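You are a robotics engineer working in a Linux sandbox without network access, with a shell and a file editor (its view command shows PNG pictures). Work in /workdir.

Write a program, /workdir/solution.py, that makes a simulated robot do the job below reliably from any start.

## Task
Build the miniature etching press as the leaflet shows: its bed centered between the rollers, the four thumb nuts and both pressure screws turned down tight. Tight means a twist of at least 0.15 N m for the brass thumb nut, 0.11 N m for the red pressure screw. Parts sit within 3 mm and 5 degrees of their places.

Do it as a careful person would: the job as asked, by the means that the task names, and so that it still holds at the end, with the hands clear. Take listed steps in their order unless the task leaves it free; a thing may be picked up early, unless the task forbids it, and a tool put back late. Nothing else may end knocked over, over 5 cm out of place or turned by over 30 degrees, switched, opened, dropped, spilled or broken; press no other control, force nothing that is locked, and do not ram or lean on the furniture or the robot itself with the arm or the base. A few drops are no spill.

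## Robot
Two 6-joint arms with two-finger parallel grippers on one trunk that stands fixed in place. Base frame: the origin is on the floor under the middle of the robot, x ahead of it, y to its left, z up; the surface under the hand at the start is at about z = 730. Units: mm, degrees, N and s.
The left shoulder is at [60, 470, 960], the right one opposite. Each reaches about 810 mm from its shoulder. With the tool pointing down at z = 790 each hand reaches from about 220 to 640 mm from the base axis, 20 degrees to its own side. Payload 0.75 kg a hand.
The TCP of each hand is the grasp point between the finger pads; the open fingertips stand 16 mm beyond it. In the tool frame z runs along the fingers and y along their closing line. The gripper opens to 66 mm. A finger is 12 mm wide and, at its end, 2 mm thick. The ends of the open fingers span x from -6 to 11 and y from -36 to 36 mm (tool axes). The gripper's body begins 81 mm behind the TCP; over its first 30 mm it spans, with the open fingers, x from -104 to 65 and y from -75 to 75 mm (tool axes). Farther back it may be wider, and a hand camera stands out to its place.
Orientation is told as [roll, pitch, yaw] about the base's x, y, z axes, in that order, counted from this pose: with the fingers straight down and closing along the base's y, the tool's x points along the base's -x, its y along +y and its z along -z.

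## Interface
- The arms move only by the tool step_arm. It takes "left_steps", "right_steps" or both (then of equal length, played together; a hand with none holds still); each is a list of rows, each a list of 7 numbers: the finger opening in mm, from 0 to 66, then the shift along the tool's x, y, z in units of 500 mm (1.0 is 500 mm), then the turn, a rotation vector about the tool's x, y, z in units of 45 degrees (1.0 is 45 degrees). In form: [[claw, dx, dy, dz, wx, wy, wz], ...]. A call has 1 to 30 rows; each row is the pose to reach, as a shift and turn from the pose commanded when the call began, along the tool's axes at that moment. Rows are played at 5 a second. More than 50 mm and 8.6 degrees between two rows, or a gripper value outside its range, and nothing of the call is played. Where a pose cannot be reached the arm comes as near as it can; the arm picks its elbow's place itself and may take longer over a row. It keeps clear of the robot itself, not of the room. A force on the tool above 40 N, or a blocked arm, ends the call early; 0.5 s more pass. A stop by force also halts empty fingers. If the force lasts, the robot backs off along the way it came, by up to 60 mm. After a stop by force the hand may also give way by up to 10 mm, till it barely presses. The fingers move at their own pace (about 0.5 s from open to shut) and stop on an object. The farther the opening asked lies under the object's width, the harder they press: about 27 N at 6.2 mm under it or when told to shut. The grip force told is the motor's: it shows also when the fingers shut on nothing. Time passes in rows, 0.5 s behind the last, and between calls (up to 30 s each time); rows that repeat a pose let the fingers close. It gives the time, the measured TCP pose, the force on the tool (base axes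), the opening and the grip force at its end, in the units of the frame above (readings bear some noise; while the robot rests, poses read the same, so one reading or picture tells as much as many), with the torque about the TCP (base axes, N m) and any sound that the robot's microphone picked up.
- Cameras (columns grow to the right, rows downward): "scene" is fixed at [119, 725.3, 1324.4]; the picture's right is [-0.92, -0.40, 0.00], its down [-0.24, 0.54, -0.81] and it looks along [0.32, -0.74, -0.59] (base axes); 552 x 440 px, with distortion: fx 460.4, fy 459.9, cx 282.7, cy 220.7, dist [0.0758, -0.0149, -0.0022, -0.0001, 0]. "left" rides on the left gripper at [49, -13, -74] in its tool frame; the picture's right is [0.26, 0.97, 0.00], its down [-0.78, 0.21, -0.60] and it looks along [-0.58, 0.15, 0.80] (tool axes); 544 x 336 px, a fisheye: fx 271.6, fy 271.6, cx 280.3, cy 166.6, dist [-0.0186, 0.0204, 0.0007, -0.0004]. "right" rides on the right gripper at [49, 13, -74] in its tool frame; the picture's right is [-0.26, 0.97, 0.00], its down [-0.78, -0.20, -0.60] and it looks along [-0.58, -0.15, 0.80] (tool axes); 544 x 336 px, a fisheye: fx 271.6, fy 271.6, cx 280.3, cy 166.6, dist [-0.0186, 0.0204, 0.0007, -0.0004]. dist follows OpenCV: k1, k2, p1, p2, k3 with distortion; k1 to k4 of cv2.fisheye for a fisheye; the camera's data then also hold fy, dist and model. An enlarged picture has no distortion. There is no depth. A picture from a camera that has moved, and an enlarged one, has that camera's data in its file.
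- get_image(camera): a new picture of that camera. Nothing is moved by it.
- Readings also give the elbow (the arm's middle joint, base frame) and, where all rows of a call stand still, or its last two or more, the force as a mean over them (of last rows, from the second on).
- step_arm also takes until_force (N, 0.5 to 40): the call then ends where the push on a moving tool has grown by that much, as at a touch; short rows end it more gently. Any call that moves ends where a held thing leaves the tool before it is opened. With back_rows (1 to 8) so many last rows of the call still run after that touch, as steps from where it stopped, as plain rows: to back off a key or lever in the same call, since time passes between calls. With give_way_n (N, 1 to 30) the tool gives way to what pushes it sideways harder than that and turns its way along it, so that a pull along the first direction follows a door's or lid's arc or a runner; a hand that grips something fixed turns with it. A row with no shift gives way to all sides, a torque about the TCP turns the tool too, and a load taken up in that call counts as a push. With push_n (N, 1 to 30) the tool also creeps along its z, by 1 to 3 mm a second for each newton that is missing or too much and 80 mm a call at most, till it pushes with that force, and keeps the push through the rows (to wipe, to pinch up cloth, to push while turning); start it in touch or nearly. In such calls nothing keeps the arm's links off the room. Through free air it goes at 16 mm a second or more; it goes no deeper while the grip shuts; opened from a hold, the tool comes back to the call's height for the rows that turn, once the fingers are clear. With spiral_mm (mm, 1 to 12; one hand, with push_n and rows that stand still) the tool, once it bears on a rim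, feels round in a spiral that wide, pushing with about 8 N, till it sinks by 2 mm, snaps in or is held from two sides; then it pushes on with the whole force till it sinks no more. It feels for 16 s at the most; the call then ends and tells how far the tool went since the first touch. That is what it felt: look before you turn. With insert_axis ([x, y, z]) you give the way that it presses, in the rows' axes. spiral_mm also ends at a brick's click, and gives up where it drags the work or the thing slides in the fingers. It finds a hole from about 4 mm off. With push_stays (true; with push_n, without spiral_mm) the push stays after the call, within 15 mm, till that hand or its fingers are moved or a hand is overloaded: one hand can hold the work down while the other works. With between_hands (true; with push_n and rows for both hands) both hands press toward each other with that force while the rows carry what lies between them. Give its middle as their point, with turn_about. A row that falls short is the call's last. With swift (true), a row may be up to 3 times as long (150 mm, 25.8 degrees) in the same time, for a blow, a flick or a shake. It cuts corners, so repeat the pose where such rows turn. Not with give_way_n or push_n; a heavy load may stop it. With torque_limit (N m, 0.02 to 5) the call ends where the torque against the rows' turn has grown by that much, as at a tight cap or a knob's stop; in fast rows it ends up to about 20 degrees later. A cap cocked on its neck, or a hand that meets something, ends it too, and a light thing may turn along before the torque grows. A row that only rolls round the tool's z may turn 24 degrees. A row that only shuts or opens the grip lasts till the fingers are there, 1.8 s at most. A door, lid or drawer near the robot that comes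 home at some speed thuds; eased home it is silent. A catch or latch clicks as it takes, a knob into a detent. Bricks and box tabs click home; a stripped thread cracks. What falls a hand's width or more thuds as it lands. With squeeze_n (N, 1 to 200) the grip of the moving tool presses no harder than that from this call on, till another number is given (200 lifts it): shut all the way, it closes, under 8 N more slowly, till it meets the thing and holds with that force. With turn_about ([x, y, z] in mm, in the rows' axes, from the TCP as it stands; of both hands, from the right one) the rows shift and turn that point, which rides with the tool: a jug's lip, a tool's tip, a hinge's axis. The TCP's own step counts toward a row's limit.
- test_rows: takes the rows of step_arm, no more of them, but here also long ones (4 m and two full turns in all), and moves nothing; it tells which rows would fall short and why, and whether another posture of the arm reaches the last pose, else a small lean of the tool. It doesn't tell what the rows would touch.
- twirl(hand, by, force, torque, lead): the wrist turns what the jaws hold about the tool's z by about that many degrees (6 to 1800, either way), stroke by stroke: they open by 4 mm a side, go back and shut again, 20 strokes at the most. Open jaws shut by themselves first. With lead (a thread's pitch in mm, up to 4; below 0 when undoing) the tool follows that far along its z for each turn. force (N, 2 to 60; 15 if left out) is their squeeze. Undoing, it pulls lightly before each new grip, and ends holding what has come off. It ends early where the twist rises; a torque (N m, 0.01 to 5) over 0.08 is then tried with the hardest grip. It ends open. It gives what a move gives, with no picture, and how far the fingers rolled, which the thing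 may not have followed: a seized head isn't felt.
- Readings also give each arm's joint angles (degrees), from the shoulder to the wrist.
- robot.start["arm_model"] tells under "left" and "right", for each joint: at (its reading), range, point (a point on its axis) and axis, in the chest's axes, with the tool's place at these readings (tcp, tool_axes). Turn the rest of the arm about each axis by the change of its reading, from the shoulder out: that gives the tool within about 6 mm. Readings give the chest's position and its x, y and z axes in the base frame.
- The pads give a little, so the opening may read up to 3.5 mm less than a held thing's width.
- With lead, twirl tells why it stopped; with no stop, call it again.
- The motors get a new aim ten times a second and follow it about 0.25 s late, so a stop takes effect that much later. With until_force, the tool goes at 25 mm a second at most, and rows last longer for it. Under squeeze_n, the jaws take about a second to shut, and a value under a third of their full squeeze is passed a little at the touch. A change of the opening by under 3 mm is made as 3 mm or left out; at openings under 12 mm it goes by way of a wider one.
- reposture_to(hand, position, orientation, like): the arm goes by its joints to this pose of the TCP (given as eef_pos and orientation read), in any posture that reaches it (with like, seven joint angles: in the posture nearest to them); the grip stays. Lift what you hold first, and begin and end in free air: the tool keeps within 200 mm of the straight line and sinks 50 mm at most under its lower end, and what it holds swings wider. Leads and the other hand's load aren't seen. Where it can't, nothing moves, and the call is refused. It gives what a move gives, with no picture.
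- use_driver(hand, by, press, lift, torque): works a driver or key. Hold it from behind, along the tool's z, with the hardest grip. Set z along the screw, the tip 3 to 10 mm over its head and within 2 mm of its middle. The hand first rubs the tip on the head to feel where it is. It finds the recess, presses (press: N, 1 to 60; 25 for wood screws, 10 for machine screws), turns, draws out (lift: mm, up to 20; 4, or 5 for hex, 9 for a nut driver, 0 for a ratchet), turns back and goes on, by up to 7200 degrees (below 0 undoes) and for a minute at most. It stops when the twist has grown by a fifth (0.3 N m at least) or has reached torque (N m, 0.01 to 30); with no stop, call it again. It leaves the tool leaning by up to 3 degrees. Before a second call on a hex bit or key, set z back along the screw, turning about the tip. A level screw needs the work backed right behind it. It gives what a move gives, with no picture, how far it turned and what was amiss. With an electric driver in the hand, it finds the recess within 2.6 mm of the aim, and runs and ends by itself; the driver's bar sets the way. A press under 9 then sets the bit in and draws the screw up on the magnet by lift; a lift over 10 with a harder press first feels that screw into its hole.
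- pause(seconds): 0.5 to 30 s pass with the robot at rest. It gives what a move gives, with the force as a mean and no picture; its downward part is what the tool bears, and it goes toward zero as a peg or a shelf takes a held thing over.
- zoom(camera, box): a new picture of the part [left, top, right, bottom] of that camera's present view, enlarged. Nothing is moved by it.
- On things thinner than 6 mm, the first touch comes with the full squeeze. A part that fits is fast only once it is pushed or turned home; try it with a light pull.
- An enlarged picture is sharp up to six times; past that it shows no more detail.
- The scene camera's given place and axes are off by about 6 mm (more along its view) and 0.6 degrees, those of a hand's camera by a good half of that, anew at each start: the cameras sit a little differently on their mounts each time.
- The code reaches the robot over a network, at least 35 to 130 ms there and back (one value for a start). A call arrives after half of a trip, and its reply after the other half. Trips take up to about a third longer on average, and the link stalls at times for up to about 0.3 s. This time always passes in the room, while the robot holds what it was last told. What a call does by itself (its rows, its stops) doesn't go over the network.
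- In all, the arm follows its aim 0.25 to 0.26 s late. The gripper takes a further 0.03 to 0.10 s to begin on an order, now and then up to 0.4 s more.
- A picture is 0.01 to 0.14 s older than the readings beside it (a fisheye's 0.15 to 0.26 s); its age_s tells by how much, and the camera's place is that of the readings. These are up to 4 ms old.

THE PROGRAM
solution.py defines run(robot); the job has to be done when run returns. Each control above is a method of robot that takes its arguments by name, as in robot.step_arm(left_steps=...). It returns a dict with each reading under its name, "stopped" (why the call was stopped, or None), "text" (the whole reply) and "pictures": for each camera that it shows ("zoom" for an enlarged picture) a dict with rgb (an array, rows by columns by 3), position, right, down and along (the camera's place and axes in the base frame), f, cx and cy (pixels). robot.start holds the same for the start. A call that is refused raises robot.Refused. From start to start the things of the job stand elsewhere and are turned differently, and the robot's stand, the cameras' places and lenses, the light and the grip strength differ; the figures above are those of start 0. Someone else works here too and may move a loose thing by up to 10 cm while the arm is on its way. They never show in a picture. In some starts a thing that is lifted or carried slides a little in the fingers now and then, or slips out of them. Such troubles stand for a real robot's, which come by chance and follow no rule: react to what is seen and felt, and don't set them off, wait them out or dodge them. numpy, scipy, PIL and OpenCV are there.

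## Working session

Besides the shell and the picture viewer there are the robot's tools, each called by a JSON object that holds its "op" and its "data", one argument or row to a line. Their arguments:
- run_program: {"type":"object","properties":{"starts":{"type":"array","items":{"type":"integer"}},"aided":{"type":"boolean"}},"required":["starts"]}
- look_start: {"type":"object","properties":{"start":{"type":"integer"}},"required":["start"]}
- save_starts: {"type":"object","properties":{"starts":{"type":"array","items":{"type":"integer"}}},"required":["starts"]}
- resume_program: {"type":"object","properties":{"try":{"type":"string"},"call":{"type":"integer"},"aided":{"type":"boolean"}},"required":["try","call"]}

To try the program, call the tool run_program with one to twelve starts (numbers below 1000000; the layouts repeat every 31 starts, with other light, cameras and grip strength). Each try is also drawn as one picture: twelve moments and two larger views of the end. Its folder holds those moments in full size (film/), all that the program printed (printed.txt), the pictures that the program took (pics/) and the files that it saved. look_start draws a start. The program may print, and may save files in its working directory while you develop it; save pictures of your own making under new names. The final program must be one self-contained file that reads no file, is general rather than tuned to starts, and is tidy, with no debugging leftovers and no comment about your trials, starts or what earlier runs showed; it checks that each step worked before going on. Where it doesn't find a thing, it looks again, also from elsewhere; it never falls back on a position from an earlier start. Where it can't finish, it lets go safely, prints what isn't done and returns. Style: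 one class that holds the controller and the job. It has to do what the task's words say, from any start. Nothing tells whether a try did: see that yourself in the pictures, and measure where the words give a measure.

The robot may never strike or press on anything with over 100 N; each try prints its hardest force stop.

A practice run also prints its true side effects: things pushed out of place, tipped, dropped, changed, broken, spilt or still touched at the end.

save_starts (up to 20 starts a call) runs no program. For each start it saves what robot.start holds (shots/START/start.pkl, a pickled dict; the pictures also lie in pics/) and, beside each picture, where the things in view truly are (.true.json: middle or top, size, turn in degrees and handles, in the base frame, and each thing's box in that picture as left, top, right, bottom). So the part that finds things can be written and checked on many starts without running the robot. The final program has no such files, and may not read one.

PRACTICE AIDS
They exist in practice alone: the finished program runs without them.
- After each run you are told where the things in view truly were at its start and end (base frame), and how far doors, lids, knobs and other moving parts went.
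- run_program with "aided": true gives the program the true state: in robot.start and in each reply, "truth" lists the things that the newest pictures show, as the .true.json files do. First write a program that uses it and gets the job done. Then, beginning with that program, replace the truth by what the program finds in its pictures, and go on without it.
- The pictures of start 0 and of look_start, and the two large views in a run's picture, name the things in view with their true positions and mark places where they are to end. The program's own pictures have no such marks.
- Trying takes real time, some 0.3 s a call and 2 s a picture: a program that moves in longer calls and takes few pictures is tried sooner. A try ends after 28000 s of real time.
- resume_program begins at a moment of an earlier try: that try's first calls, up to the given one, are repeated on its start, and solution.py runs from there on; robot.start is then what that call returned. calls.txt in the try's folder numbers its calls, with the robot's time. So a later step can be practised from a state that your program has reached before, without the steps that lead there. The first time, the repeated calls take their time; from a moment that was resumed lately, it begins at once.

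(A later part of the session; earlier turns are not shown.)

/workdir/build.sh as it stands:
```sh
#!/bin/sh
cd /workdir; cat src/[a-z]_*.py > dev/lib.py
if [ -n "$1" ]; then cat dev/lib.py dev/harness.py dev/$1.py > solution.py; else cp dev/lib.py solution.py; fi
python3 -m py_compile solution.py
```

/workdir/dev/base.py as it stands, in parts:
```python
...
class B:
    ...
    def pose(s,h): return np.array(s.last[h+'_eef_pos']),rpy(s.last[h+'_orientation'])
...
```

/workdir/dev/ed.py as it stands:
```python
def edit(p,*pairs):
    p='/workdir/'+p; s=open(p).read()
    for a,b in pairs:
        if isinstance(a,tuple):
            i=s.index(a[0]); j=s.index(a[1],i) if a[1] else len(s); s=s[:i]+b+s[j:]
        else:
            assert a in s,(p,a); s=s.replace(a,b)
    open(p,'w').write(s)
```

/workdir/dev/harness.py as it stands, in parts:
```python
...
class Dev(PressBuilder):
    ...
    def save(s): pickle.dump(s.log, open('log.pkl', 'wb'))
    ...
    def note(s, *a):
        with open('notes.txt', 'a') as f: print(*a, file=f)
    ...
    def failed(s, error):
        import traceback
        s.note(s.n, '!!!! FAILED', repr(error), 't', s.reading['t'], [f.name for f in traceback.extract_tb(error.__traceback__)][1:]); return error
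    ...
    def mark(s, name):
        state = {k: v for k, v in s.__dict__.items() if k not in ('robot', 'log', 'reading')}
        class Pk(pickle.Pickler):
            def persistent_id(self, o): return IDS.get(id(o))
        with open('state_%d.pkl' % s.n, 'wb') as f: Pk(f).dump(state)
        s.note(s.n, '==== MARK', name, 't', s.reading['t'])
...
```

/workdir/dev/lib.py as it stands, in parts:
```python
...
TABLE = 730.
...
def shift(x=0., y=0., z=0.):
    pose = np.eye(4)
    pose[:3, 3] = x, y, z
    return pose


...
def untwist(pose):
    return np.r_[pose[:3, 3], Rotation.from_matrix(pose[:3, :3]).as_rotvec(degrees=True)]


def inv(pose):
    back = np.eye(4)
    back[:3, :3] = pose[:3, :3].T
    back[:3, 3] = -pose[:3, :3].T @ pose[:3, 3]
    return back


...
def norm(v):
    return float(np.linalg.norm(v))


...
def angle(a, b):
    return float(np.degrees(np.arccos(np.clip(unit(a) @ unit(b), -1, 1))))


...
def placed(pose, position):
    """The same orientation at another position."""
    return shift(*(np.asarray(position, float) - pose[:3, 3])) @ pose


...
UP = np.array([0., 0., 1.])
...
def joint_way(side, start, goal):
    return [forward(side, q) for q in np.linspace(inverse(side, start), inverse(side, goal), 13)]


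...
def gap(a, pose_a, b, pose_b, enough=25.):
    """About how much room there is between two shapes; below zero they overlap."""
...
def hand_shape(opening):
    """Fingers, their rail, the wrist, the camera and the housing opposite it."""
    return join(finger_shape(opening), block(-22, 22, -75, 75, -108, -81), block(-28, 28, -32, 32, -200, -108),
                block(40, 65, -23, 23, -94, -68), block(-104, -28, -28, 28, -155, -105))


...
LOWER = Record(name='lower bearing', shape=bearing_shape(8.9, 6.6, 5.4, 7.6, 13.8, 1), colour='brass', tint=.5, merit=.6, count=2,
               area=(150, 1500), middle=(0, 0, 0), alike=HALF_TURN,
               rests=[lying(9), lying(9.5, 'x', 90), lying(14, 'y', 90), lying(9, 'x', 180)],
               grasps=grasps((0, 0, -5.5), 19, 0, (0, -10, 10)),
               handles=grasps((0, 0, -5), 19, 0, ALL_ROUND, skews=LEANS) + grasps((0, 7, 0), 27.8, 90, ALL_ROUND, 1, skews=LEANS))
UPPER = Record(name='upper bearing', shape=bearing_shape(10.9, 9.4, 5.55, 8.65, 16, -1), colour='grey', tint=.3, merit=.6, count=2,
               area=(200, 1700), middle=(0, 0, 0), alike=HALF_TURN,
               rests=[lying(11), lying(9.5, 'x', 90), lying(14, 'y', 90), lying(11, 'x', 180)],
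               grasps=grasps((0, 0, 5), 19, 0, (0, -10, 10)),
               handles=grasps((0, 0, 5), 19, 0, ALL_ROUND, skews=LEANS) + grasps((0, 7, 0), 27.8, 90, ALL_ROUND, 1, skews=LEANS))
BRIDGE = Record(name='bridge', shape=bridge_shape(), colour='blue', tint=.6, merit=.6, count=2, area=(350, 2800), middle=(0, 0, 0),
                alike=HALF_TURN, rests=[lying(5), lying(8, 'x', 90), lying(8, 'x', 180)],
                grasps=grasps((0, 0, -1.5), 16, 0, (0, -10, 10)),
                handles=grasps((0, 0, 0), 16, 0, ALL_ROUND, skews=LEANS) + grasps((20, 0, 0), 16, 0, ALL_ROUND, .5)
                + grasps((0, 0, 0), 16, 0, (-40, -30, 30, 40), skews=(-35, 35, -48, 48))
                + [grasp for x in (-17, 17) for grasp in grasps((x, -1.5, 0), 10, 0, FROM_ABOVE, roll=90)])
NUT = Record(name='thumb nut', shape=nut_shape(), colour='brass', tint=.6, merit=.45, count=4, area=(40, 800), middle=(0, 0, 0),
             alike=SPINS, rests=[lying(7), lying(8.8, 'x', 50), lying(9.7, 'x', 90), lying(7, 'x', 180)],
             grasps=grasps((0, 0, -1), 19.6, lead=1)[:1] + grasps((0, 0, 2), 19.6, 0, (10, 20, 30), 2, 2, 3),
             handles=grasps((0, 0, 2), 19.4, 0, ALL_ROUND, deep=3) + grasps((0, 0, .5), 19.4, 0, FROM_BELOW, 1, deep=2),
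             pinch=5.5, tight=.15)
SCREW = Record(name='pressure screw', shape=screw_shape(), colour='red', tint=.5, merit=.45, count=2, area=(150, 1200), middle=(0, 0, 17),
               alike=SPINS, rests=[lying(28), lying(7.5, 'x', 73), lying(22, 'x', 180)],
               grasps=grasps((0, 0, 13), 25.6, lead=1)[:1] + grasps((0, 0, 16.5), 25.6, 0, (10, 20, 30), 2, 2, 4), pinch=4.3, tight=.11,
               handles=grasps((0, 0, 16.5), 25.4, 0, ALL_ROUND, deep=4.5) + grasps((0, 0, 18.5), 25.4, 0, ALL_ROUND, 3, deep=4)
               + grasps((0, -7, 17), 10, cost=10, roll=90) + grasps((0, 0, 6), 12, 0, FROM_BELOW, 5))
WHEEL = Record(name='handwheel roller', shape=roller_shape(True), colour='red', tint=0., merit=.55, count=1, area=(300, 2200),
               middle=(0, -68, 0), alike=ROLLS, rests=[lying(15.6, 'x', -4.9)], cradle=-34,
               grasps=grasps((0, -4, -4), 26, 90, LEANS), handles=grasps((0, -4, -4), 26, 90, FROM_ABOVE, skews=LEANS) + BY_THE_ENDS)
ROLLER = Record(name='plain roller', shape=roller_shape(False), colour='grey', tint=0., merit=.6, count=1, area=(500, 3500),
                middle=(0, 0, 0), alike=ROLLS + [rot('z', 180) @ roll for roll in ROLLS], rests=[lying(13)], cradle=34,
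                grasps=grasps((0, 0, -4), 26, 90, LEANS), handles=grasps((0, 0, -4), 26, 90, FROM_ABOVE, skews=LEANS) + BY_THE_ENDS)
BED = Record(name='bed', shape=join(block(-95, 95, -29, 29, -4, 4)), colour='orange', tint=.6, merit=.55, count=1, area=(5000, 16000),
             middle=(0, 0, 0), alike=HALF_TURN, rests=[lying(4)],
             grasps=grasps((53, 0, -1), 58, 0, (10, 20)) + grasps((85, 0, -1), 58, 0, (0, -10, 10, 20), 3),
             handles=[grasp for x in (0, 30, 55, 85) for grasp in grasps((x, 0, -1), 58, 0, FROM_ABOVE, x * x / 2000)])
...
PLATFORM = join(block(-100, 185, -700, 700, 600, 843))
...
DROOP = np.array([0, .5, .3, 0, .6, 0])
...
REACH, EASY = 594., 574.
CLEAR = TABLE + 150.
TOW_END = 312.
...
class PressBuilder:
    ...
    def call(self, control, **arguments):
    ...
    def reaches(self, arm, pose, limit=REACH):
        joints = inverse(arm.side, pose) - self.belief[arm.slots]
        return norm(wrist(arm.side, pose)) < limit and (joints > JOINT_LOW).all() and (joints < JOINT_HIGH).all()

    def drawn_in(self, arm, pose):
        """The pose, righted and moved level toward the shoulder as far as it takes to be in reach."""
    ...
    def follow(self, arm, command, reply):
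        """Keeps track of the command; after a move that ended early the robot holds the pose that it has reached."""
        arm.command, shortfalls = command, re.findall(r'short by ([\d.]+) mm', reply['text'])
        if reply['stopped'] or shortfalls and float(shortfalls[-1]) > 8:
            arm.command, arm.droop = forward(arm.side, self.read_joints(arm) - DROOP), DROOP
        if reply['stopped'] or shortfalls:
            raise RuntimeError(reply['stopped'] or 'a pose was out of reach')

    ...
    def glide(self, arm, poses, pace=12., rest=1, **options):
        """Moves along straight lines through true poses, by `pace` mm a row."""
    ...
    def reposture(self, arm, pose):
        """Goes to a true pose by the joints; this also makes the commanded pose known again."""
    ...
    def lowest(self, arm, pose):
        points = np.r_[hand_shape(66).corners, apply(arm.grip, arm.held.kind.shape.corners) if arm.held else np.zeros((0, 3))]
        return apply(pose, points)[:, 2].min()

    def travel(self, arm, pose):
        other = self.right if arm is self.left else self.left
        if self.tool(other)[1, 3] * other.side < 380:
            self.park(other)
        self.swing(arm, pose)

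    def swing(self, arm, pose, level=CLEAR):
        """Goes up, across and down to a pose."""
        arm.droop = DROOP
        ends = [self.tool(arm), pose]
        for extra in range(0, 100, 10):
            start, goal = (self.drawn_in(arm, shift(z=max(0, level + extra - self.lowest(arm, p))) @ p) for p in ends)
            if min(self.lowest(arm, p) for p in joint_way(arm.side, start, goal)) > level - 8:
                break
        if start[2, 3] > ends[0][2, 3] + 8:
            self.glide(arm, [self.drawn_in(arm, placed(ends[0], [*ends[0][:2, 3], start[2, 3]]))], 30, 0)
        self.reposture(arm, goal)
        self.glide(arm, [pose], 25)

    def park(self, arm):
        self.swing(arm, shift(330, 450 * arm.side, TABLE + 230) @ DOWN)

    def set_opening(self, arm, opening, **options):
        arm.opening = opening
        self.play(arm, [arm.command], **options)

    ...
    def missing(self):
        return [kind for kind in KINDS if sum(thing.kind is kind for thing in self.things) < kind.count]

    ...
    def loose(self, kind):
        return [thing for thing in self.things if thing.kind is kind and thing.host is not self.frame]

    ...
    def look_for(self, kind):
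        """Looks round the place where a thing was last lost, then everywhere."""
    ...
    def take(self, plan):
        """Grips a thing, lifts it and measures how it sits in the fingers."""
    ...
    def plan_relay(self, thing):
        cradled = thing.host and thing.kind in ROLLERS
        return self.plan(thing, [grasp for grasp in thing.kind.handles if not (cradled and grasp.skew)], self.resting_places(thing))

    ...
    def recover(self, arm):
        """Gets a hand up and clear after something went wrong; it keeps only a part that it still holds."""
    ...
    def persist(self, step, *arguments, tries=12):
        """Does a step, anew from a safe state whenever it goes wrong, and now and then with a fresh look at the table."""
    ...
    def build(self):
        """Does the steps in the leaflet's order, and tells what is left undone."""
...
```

```bash
cd /workdir; cp -r src dev/src_066; cat > /tmp/e.py <<'EOF'
exec(open('dev/ed.py').read())
edit('src/d_core.py',
("CLEAR = TABLE + 150.", "LOW, CLEAR = TABLE + 60., TABLE + 150."),
(("    def swing(self", "    def park(self"), '''    def at_level(self, arm, pose, level):
        return self.drawn_in(arm, shift(z=level - self.lowest(arm, pose)) @ pose)

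    def climb(self, arm, pose):
        """Takes the empty hand so high that it can swing over to a pose, and gives where that swing ends."""
        ends = [self.tool(arm), pose]
        for extra in range(0, 100, 10):
            start, goal = (self.at_level(arm, end, max(CLEAR + extra, self.lowest(arm, end))) for end in ends)
            if min(self.lowest(arm, tool) for tool in joint_way(arm.side, start, goal)) > CLEAR - 8:
                break
        if start[2, 3] > ends[0][2, 3] + 8:
            self.glide(arm, [self.drawn_in(arm, placed(ends[0], [*ends[0][:2, 3], start[2, 3]]))], 30, 0)
        return goal

    def least_level(self, arm, pose):
        """How high the hand and its load have to be at this pose to pass well clear of everything."""
        obstacles = [(thing.kind.shape, thing.pose) for thing in self.things if thing is not arm.held] + [(PLATFORM, np.eye(4))]
        for level in np.arange(LOW, CLEAR, 15):
            tool = self.at_level(arm, pose, level)
            pairs = product([(hand_shape(66), tool), (arm.held.kind.shape, tool @ arm.grip)], obstacles)
            if self.reaches(arm, tool, REACH + 3) and all(gap(*body, *obstacle, 36) > 35 for body, obstacle in pairs):
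                return level
        return CLEAR

    def carry(self, arm, pose):
        """Takes the held part over a pose slowly and no higher than need be, so that it isn't thrown if it slips."""
        way = joint_way(arm.side, self.tool(arm), pose)
        levels = [self.least_level(arm, tool) for tool in way]
        way = [self.at_level(arm, tool, max(levels[max(k - 1, 0):k + 2])) for k, tool in enumerate(way)]
        self.glide(arm, way, 20, 0)
        return way[-1]

    def swing(self, arm, pose):
        """Goes up, across and down to a pose."""
        arm.droop = DROOP
        self.reposture(arm, self.carry(arm, pose) if arm.held else self.climb(arm, pose))
        self.glide(arm, [pose], 25)

'''))
EOF
python3 /tmp/e.py; grep -n "swing(" src/*.py
cat > dev/x29.py <<'EOF'
class Slippy(Dev):
    drop_in=None
    def carry(s, arm, pose):
        k=arm.held.kind.name
        if k in s.todrop:
            s.todrop.remove(k); s.drop_in=int(s.rng.integers(2,15))
        t=time.time(); p=s.tool(arm); n=s.n; T=s.reading['t']
        try: r=super().carry(arm,pose)
        finally: s.drop_in=None
        s.note(s.n,'carried',k,p[:3,3],'->',s.tool(arm)[:3,3],'lowest %.0f of %.0f'%(s.lowest(arm,s.tool(arm))-TABLE,s.lowest(arm,r)-TABLE),'t %.1f'%(s.reading['t']-T)); return r
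    def play(s, arm, commands, **o):
        if s.drop_in is None: return super().play(arm,commands,**o)
        n,s.drop_in=min(s.drop_in,len(commands)-4),None
        chunk=commands[:n+3]
        rows=[[float(min(arm.span+10,66) if i>=n else arm.opening), *(untwist(inv(arm.command) @ c) / [500, 500, 500, 45, 45, 45]).tolist()] for i,c in enumerate(chunk)]
        try: s.follow(arm, chunk[-1], s.call('step_arm', **{arm.name + '_steps': rows}))
        except RuntimeError: pass
        at=(s.tool(arm)@arm.grip)[:3,3]; s.dropped=(arm.held.kind,at)
        s.note(s.n,'#### DROP',arm.held.kind.name,'row',n,at); print(s.n,'DROP',arm.held.kind.name,n,at.round())
        s.set_opening(arm,0); s.mark('dropped')
        raise RuntimeError('slip')
    def admit(s,arm,found,thing):
        r=super().admit(arm,found,thing)
        if r and s.dropped and thing.kind is s.dropped[0]:
            print('   found',thing.pose[:3,3].round(),'off %.0f'%norm((thing.pose[:3,3]-s.dropped[1])[:2]),'tilt %.0f'%angle(thing.pose[:3,2],UP)); s.dropped=None
        return r
def slippy(robot):
    s=Slippy(robot); s.rng=np.random.default_rng(int(robot.start['left_eef_pos'][0]*10)); s.todrop=[]; s.dropped=None; return s
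EOF
cp dev/x29.py dev/slippy.py
cat >> dev/x29.py <<'EOF'
def run(robot):
    s=slippy(robot)
    try:
        s.persist(s.calibrate); s.persist(s.survey)
        for kind in (NUT,UPPER,NUT,ROLLER,WHEEL,SCREW,NUT,LOWER):
            things=s.loose(kind)
            if not things: continue
            s.todrop=[kind.name]
            try:
                plan=min((s.plan_relay(t) for t in things),key=lambda p:p.cost+s.rng.uniform(0,3))
                if plan.cost==np.inf: continue
                s.take(plan); a=plan.arm
                s.travel(a,s.drawn_in(a,placed(s.tool(a),[330,s.middle[1]+a.side*150,TABLE+120])))
            except RuntimeError as e: s.failed(e)
            for a in s.arms: s.recover(a)
            try: s.look_for(kind)
            except RuntimeError as e: s.failed(e)
            if s.dropped: print('   not admitted; missing', [k.name for k in s.missing()])
    finally: s.save()
EOF
./build.sh x29; awk 'length>140' dev/lib.py
```

```text
src/d_core.py:132:        self.swing(arm, pose)
src/d_core.py:166:    def swing(self, arm, pose):
src/d_core.py:173:        self.swing(arm, shift(330, 450 * arm.side, TABLE + 230) @ DOWN)
```

{"op": "run_program", "data": {
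  "starts": [205,206,200,203],
  "aided": true
}}

```text
start 205: the program ran to its end; ended at 387 s after 304 calls; force stops 0; side effects: none; picture: runs/067_start205/film.png
truly, at the start (base frame, mm): handwheel roller middle [571.0, -124.0, 755.0], turned -97.0 degrees; miniature press bed middle [510.0, 218.0, 734.0], turned -71.0 degrees; plain steel roller middle [639.0, -122.0, 755.0], turned -97.0 degrees; brass lower bearing middle [550.0, 417.0, 739.0], turned -67.0 degrees; black upper bearing middle [663.0, 381.0, 741.0], turned -59.0 degrees; press bridge middle [446.0, 366.0, 736.0], turned 93.0 degrees; brass lower bearing middle [607.0, 326.0, 739.0], turned -1.0 degrees; black upper bearing middle [690.0, 285.0, 741.0], turned 43.0 degrees; press bridge middle [354.0, 158.0, 736.0], turned 137.0 degrees; brass thumb nut middle [351.0, 88.0, 737.0], turned -77.0 degrees; brass thumb nut middle [436.0, -18.0, 737.0], turned 46.0 degrees; red pressure screw middle [460.0, -170.0, 739.0], turned -35.0 degrees; brass thumb nut middle [372.0, -127.0, 737.0], turned -70.0 degrees; brass thumb nut middle [351.0, -220.0, 737.0], turned -68.0 degrees; red pressure screw middle [466.0, -267.0, 758.0], turned -84.0 degrees; screw block middle [464.0, -241.0, 741.0], turned -85.0 degrees
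truly, at the end (base frame, mm): 
118 DROP thumb nut 9 [340. -67. 786.]
   found [352. -69. 737.] off 12 tilt 180
144 DROP upper bearing 9 [537. 255. 789.]
   found [575. 284. 741.] off 48 tilt 0
168 DROP thumb nut 9 [333. -80. 795.]
   found [343. -94. 737.] off 17 tilt 0
192 DROP plain roller 10 [489. -64. 793.]
   found [517. -76. 743.] off 30 tilt 0
215 DROP handwheel roller 7 [488. -79. 810.]
   not admitted; missing []
243 DROP pressure screw 4 [ 440. -219.  813.]
   found [ 476. -145.  738.] off 82 tilt 73
270 DROP thumb nut 9 [333. -86. 795.]
   found [ 349. -128.  737.] off 45 tilt 0
295 DROP lower bearing 13 [449. 237. 790.]
   found [482. 258. 739.] off 39 tilt 0

start 206: the program ran to its end; ended at 591 s after 501 calls; force stops 0; side effects: ep nut01 on the floor; picture: runs/067_start206/film.png
truly, at the start (base frame, mm): handwheel roller middle [504.0, -91.0, 755.0], turned -104.0 degrees; miniature press bed middle [389.0, 250.0, 734.0], turned -100.0 degrees; plain steel roller middle [572.0, -98.0, 755.0], turned -104.0 degrees; brass lower bearing middle [340.0, 374.0, 739.0], turned 38.0 degrees; black upper bearing middle [564.0, 381.0, 741.0], turned -131.0 degrees; press bridge middle [442.0, 409.0, 736.0], turned -95.0 degrees; brass lower bearing middle [574.0, 241.0, 739.0], turned 172.0 degrees; black upper bearing middle [630.0, 189.0, 741.0], turned 61.0 degrees; press bridge middle [453.0, 355.0, 736.0], turned -99.0 degrees; brass thumb nut middle [418.0, -99.0, 737.0], turned 178.0 degrees; brass thumb nut middle [375.0, -17.0, 737.0], turned -77.0 degrees; red pressure screw middle [546.0, -211.0, 739.0], turned 171.0 degrees; brass thumb nut middle [311.0, -92.0, 737.0], turned 50.0 degrees; brass thumb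 nut middle [379.0, -139.0, 737.0], turned -57.0 degrees; red pressure screw middle [504.0, -316.0, 758.0], turned -100.0 degrees; miniature press frame middle [465.0, 80.0, 782.0], turned -90.0 degrees
truly, at the end (base frame, mm): handwheel roller middle [441.0, -73.0, 747.0], turned -110.0 degrees; miniature press bed middle [389.0, 250.0, 734.0], turned -100.0 degrees; plain steel roller middle [349.0, -66.0, 743.0], turned -87.0 degrees; brass lower bearing middle [356.0, 249.0, 752.0], turned 37.0 degrees; black upper bearing middle [505.0, 315.0, 741.0], turned -118.0 degrees; press bridge middle [442.0, 409.0, 736.0], turned -95.0 degrees; brass lower bearing middle [574.0, 241.0, 739.0], turned 172.0 degrees; black upper bearing middle [630.0, 189.0, 741.0], turned 61.0 degrees; press bridge middle [453.0, 355.0, 736.0], turned -99.0 degrees; brass thumb nut middle [289.0, -73.0, 737.0], turned 166.0 degrees; red pressure screw middle [546.0, -211.0, 739.0], turned 171.0 degrees; brass thumb nut middle [291.0, -96.0, 737.0], turned 74.0 degrees; brass thumb nut middle [379.0, -139.0, 737.0], turned -57.0 degrees; red pressure screw middle [449.0, -196.0, 752.0], turned 140.0 degrees; roller rest middle [538.0, -88.0, 743.0], turned -104.0 degrees; miniature press frame middle [465.0, 80.0, 782.0], turned -90.0 degrees
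105 DROP thumb nut 3 [364. -42. 783.]
   found [376. -30. 737.] off 17 tilt 0
129 DROP upper bearing 8 [485. 288. 792.]
   found [512. 311. 741.] off 36 tilt 0
155 DROP thumb nut 9 [337. -78. 786.]
   found [361. -85. 737.] off 25 tilt 0
178 DROP plain roller 8 [477. -68. 836.]
   found [312. -72. 743.] off 165 tilt 0
225 DROP handwheel roller 4 [436. -70. 795.]
   found [445. -69. 746.] off 9 tilt 5
249 DROP pressure screw 9 [ 439. -198.  812.]
   found [ 450. -199.  752.] off 12 tilt 180
274 DROP thumb nut 9 [327. -70. 801.]
   not admitted; missing ['thumb nut']
399 DROP lower bearing 9 [332. 242. 798.]
   not admitted; missing ['lower bearing']

start 200: the program ran to its end; ended at 485 s after 415 calls; force stops 0; side effects: ep upper on the floor; ep nut11 on the floor; picture: runs/067_start200/film.png
truly, at the start (base frame, mm): handwheel roller middle [415.0, -108.0, 755.0], turned -93.0 degrees; miniature press bed middle [449.0, 260.0, 734.0], turned -97.0 degrees; plain steel roller middle [484.0, -102.0, 755.0], turned -93.0 degrees; brass lower bearing middle [562.0, -19.0, 739.0], turned 61.0 degrees; black upper bearing middle [244.0, 203.0, 741.0], turned -141.0 degrees; press bridge middle [429.0, 444.0, 736.0], turned -27.0 degrees; brass lower bearing middle [720.0, 297.0, 739.0], turned 130.0 degrees; black upper bearing middle [234.0, 18.0, 741.0], turned -31.0 degrees; press bridge middle [295.0, 360.0, 736.0], turned 140.0 degrees; brass thumb nut middle [272.0, -37.0, 737.0], turned -81.0 degrees; brass thumb nut middle [293.0, -107.0, 737.0], turned 19.0 degrees; red pressure screw middle [473.0, -230.0, 758.0], turned -65.0 degrees; brass thumb nut middle [354.0, -193.0, 737.0], turned -59.0 degrees; brass thumb nut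 middle [222.0, -96.0, 737.0], turned -86.0 degrees; red pressure screw middle [495.0, -277.0, 758.0], turned -65.0 degrees; miniature press frame middle [415.0, 80.0, 782.0], turned -90.0 degrees
truly, at the end (base frame, mm): handwheel roller middle [344.0, -83.0, 747.0], turned -99.0 degrees; miniature press bed middle [449.0, 260.0, 734.0], turned -97.0 degrees; brass lower bearing middle [512.0, -10.0, 739.0], turned 63.0 degrees; black upper bearing middle [280.0, 204.0, 741.0], turned -136.0 degrees; press bridge middle [429.0, 444.0, 736.0], turned -27.0 degrees; brass lower bearing middle [720.0, 297.0, 739.0], turned 130.0 degrees; black upper bearing middle [234.0, 18.0, 741.0], turned -31.0 degrees; press bridge middle [295.0, 360.0, 736.0], turned 140.0 degrees; brass thumb nut middle [272.0, -37.0, 737.0], turned -81.0 degrees; red pressure screw middle [359.0, -126.0, 739.0], turned -64.0 degrees; brass thumb nut middle [427.0, -325.0, 740.0], turned 60.0 degrees; red pressure screw middle [495.0, -277.0, 758.0], turned -65.0 degrees; roller rest middle [450.0, -98.0, 743.0], turned -94.0 degrees; miniature press frame middle [415.0, 80.0, 782.0], turned -90.0 degrees; screw block middle [484.0, -253.0, 741.0], turned -65.0 degrees; leaflet middle [726.0, 31.0, 863.0], turned -90.0 degrees
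104 STOP step_arm stopped in row 8 (right hand): the held thing left the tool; the commanded pose is now the measured one
127 DROP upper bearing 14 [299. 211. 801.]
   found [277. 205. 741.] off 23 tilt 0
152 DROP thumb nut 13 [303. -72. 796.]
   found [268. -77. 737.] off 35 tilt 0
177 DROP plain roller 9 [346. -74. 793.]
   not admitted; missing ['plain roller']
332 DROP handwheel roller 9 [339. -73. 798.]
   found [359. -80. 746.] off 22 tilt 5
356 DROP pressure screw 12 [351. -88. 828.]
   found [ 362. -130.  738.] off 43 tilt 73
376 DROP thumb nut 7 [ 344. -112.  825.]
   found [ 431. -326.  740.] off 231 tilt 90
405 DROP lower bearing 7 [479. -11. 873.]
   found [511.  -9. 739.] off 33 tilt 0

start 203: the program ran to its end; ended at 585 s after 522 calls; force stops 0; side effects: ep upper on the floor; ep nut01 on the floor; picture: runs/067_start203/film.png
truly, at the start (base frame, mm): handwheel roller middle [513.0, -171.0, 755.0], turned -90.0 degrees; miniature press bed middle [534.0, 159.0, 734.0], turned -91.0 degrees; plain steel roller middle [581.0, -161.0, 755.0], turned -90.0 degrees; brass lower bearing middle [658.0, 262.0, 739.0], turned 102.0 degrees; black upper bearing middle [594.0, 2.0, 741.0], turned 168.0 degrees; press bridge middle [528.0, 292.0, 736.0], turned 85.0 degrees; brass lower bearing middle [391.0, 267.0, 739.0], turned 175.0 degrees; black upper bearing middle [332.0, 78.0, 741.0], turned 12.0 degrees; press bridge middle [346.0, 354.0, 736.0], turned -85.0 degrees; brass thumb nut middle [289.0, -74.0, 737.0], turned -62.0 degrees; brass thumb nut middle [361.0, -156.0, 737.0], turned -106.0 degrees; red pressure screw middle [451.0, -321.0, 758.0], turned -103.0 degrees; brass thumb nut middle [270.0, -185.0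, 737.0], turned 24.0 degrees; brass thumb nut middle [365.0, -249.0, 737.0], turned -122.0 degrees; red pressure screw middle [440.0, -372.0, 758.0], turned -103.0 degrees; roller rest middle [546.0, -159.0, 743.0], turned -90.0 degrees
truly, at the end (base frame, mm): 
101 DROP thumb nut 7 [ 336. -135.  790.]
   found [ 343. -145.  737.] off 12 tilt 0
126 DROP upper bearing 4 [331. 128. 793.]
   found [327. 102. 741.] off 26 tilt 0
152 DROP thumb nut 8 [ 316. -104.  796.]
   found [306. -95. 737.] off 14 tilt 0
177 DROP plain roller 8 [ 481. -125.  805.]
   not admitted; missing ['thumb nut', 'plain roller']
329 DROP handwheel roller 10 [ 347. -122.  800.]
   found [ 380. -129.  746.] off 34 tilt 5
354 DROP pressure screw 14 [ 386. -196.  834.]
   found [ 412. -174.  738.] off 34 tilt 73
390 DROP thumb nut 9 [ 328. -120.  788.]
   found [ 325. -115.  737.] off 5 tilt 0
513 DROP lower bearing 7 [347. 205. 795.]
   found [375. 223. 740.] off 33 tilt 90
```

```bash
cd /workdir; cat > /tmp/e.py <<'EOF'
exec(open('dev/ed.py').read())
edit('src/d_core.py',
("TABLE + 60., TABLE + 150.", "TABLE + 45., TABLE + 150."),
("gap(*body, *obstacle, 36) > 35", "gap(*body, *obstacle, 31) > 30"),
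("np.arange(LOW, CLEAR, 15)", "np.arange(LOW, CLEAR, 12)"),
("self.glide(arm, way, 20, 0)", "self.glide(arm, way, rest=0)"))
EOF
python3 /tmp/e.py
cp dev/slippy.py dev/x28.py; cat >> dev/x28.py <<'EOF'
def run(robot):
    s=slippy(robot)
    kinds=[LOWER,UPPER,BRIDGE,NUT,NUT,SCREW,WHEEL,ROLLER,BED]
    s.todrop=[kinds[i].name for i in s.rng.permutation(9)[:5]]
    try: s.build()
    finally: s.save()
EOF
./build.sh x28
```

```text
(no output)
```

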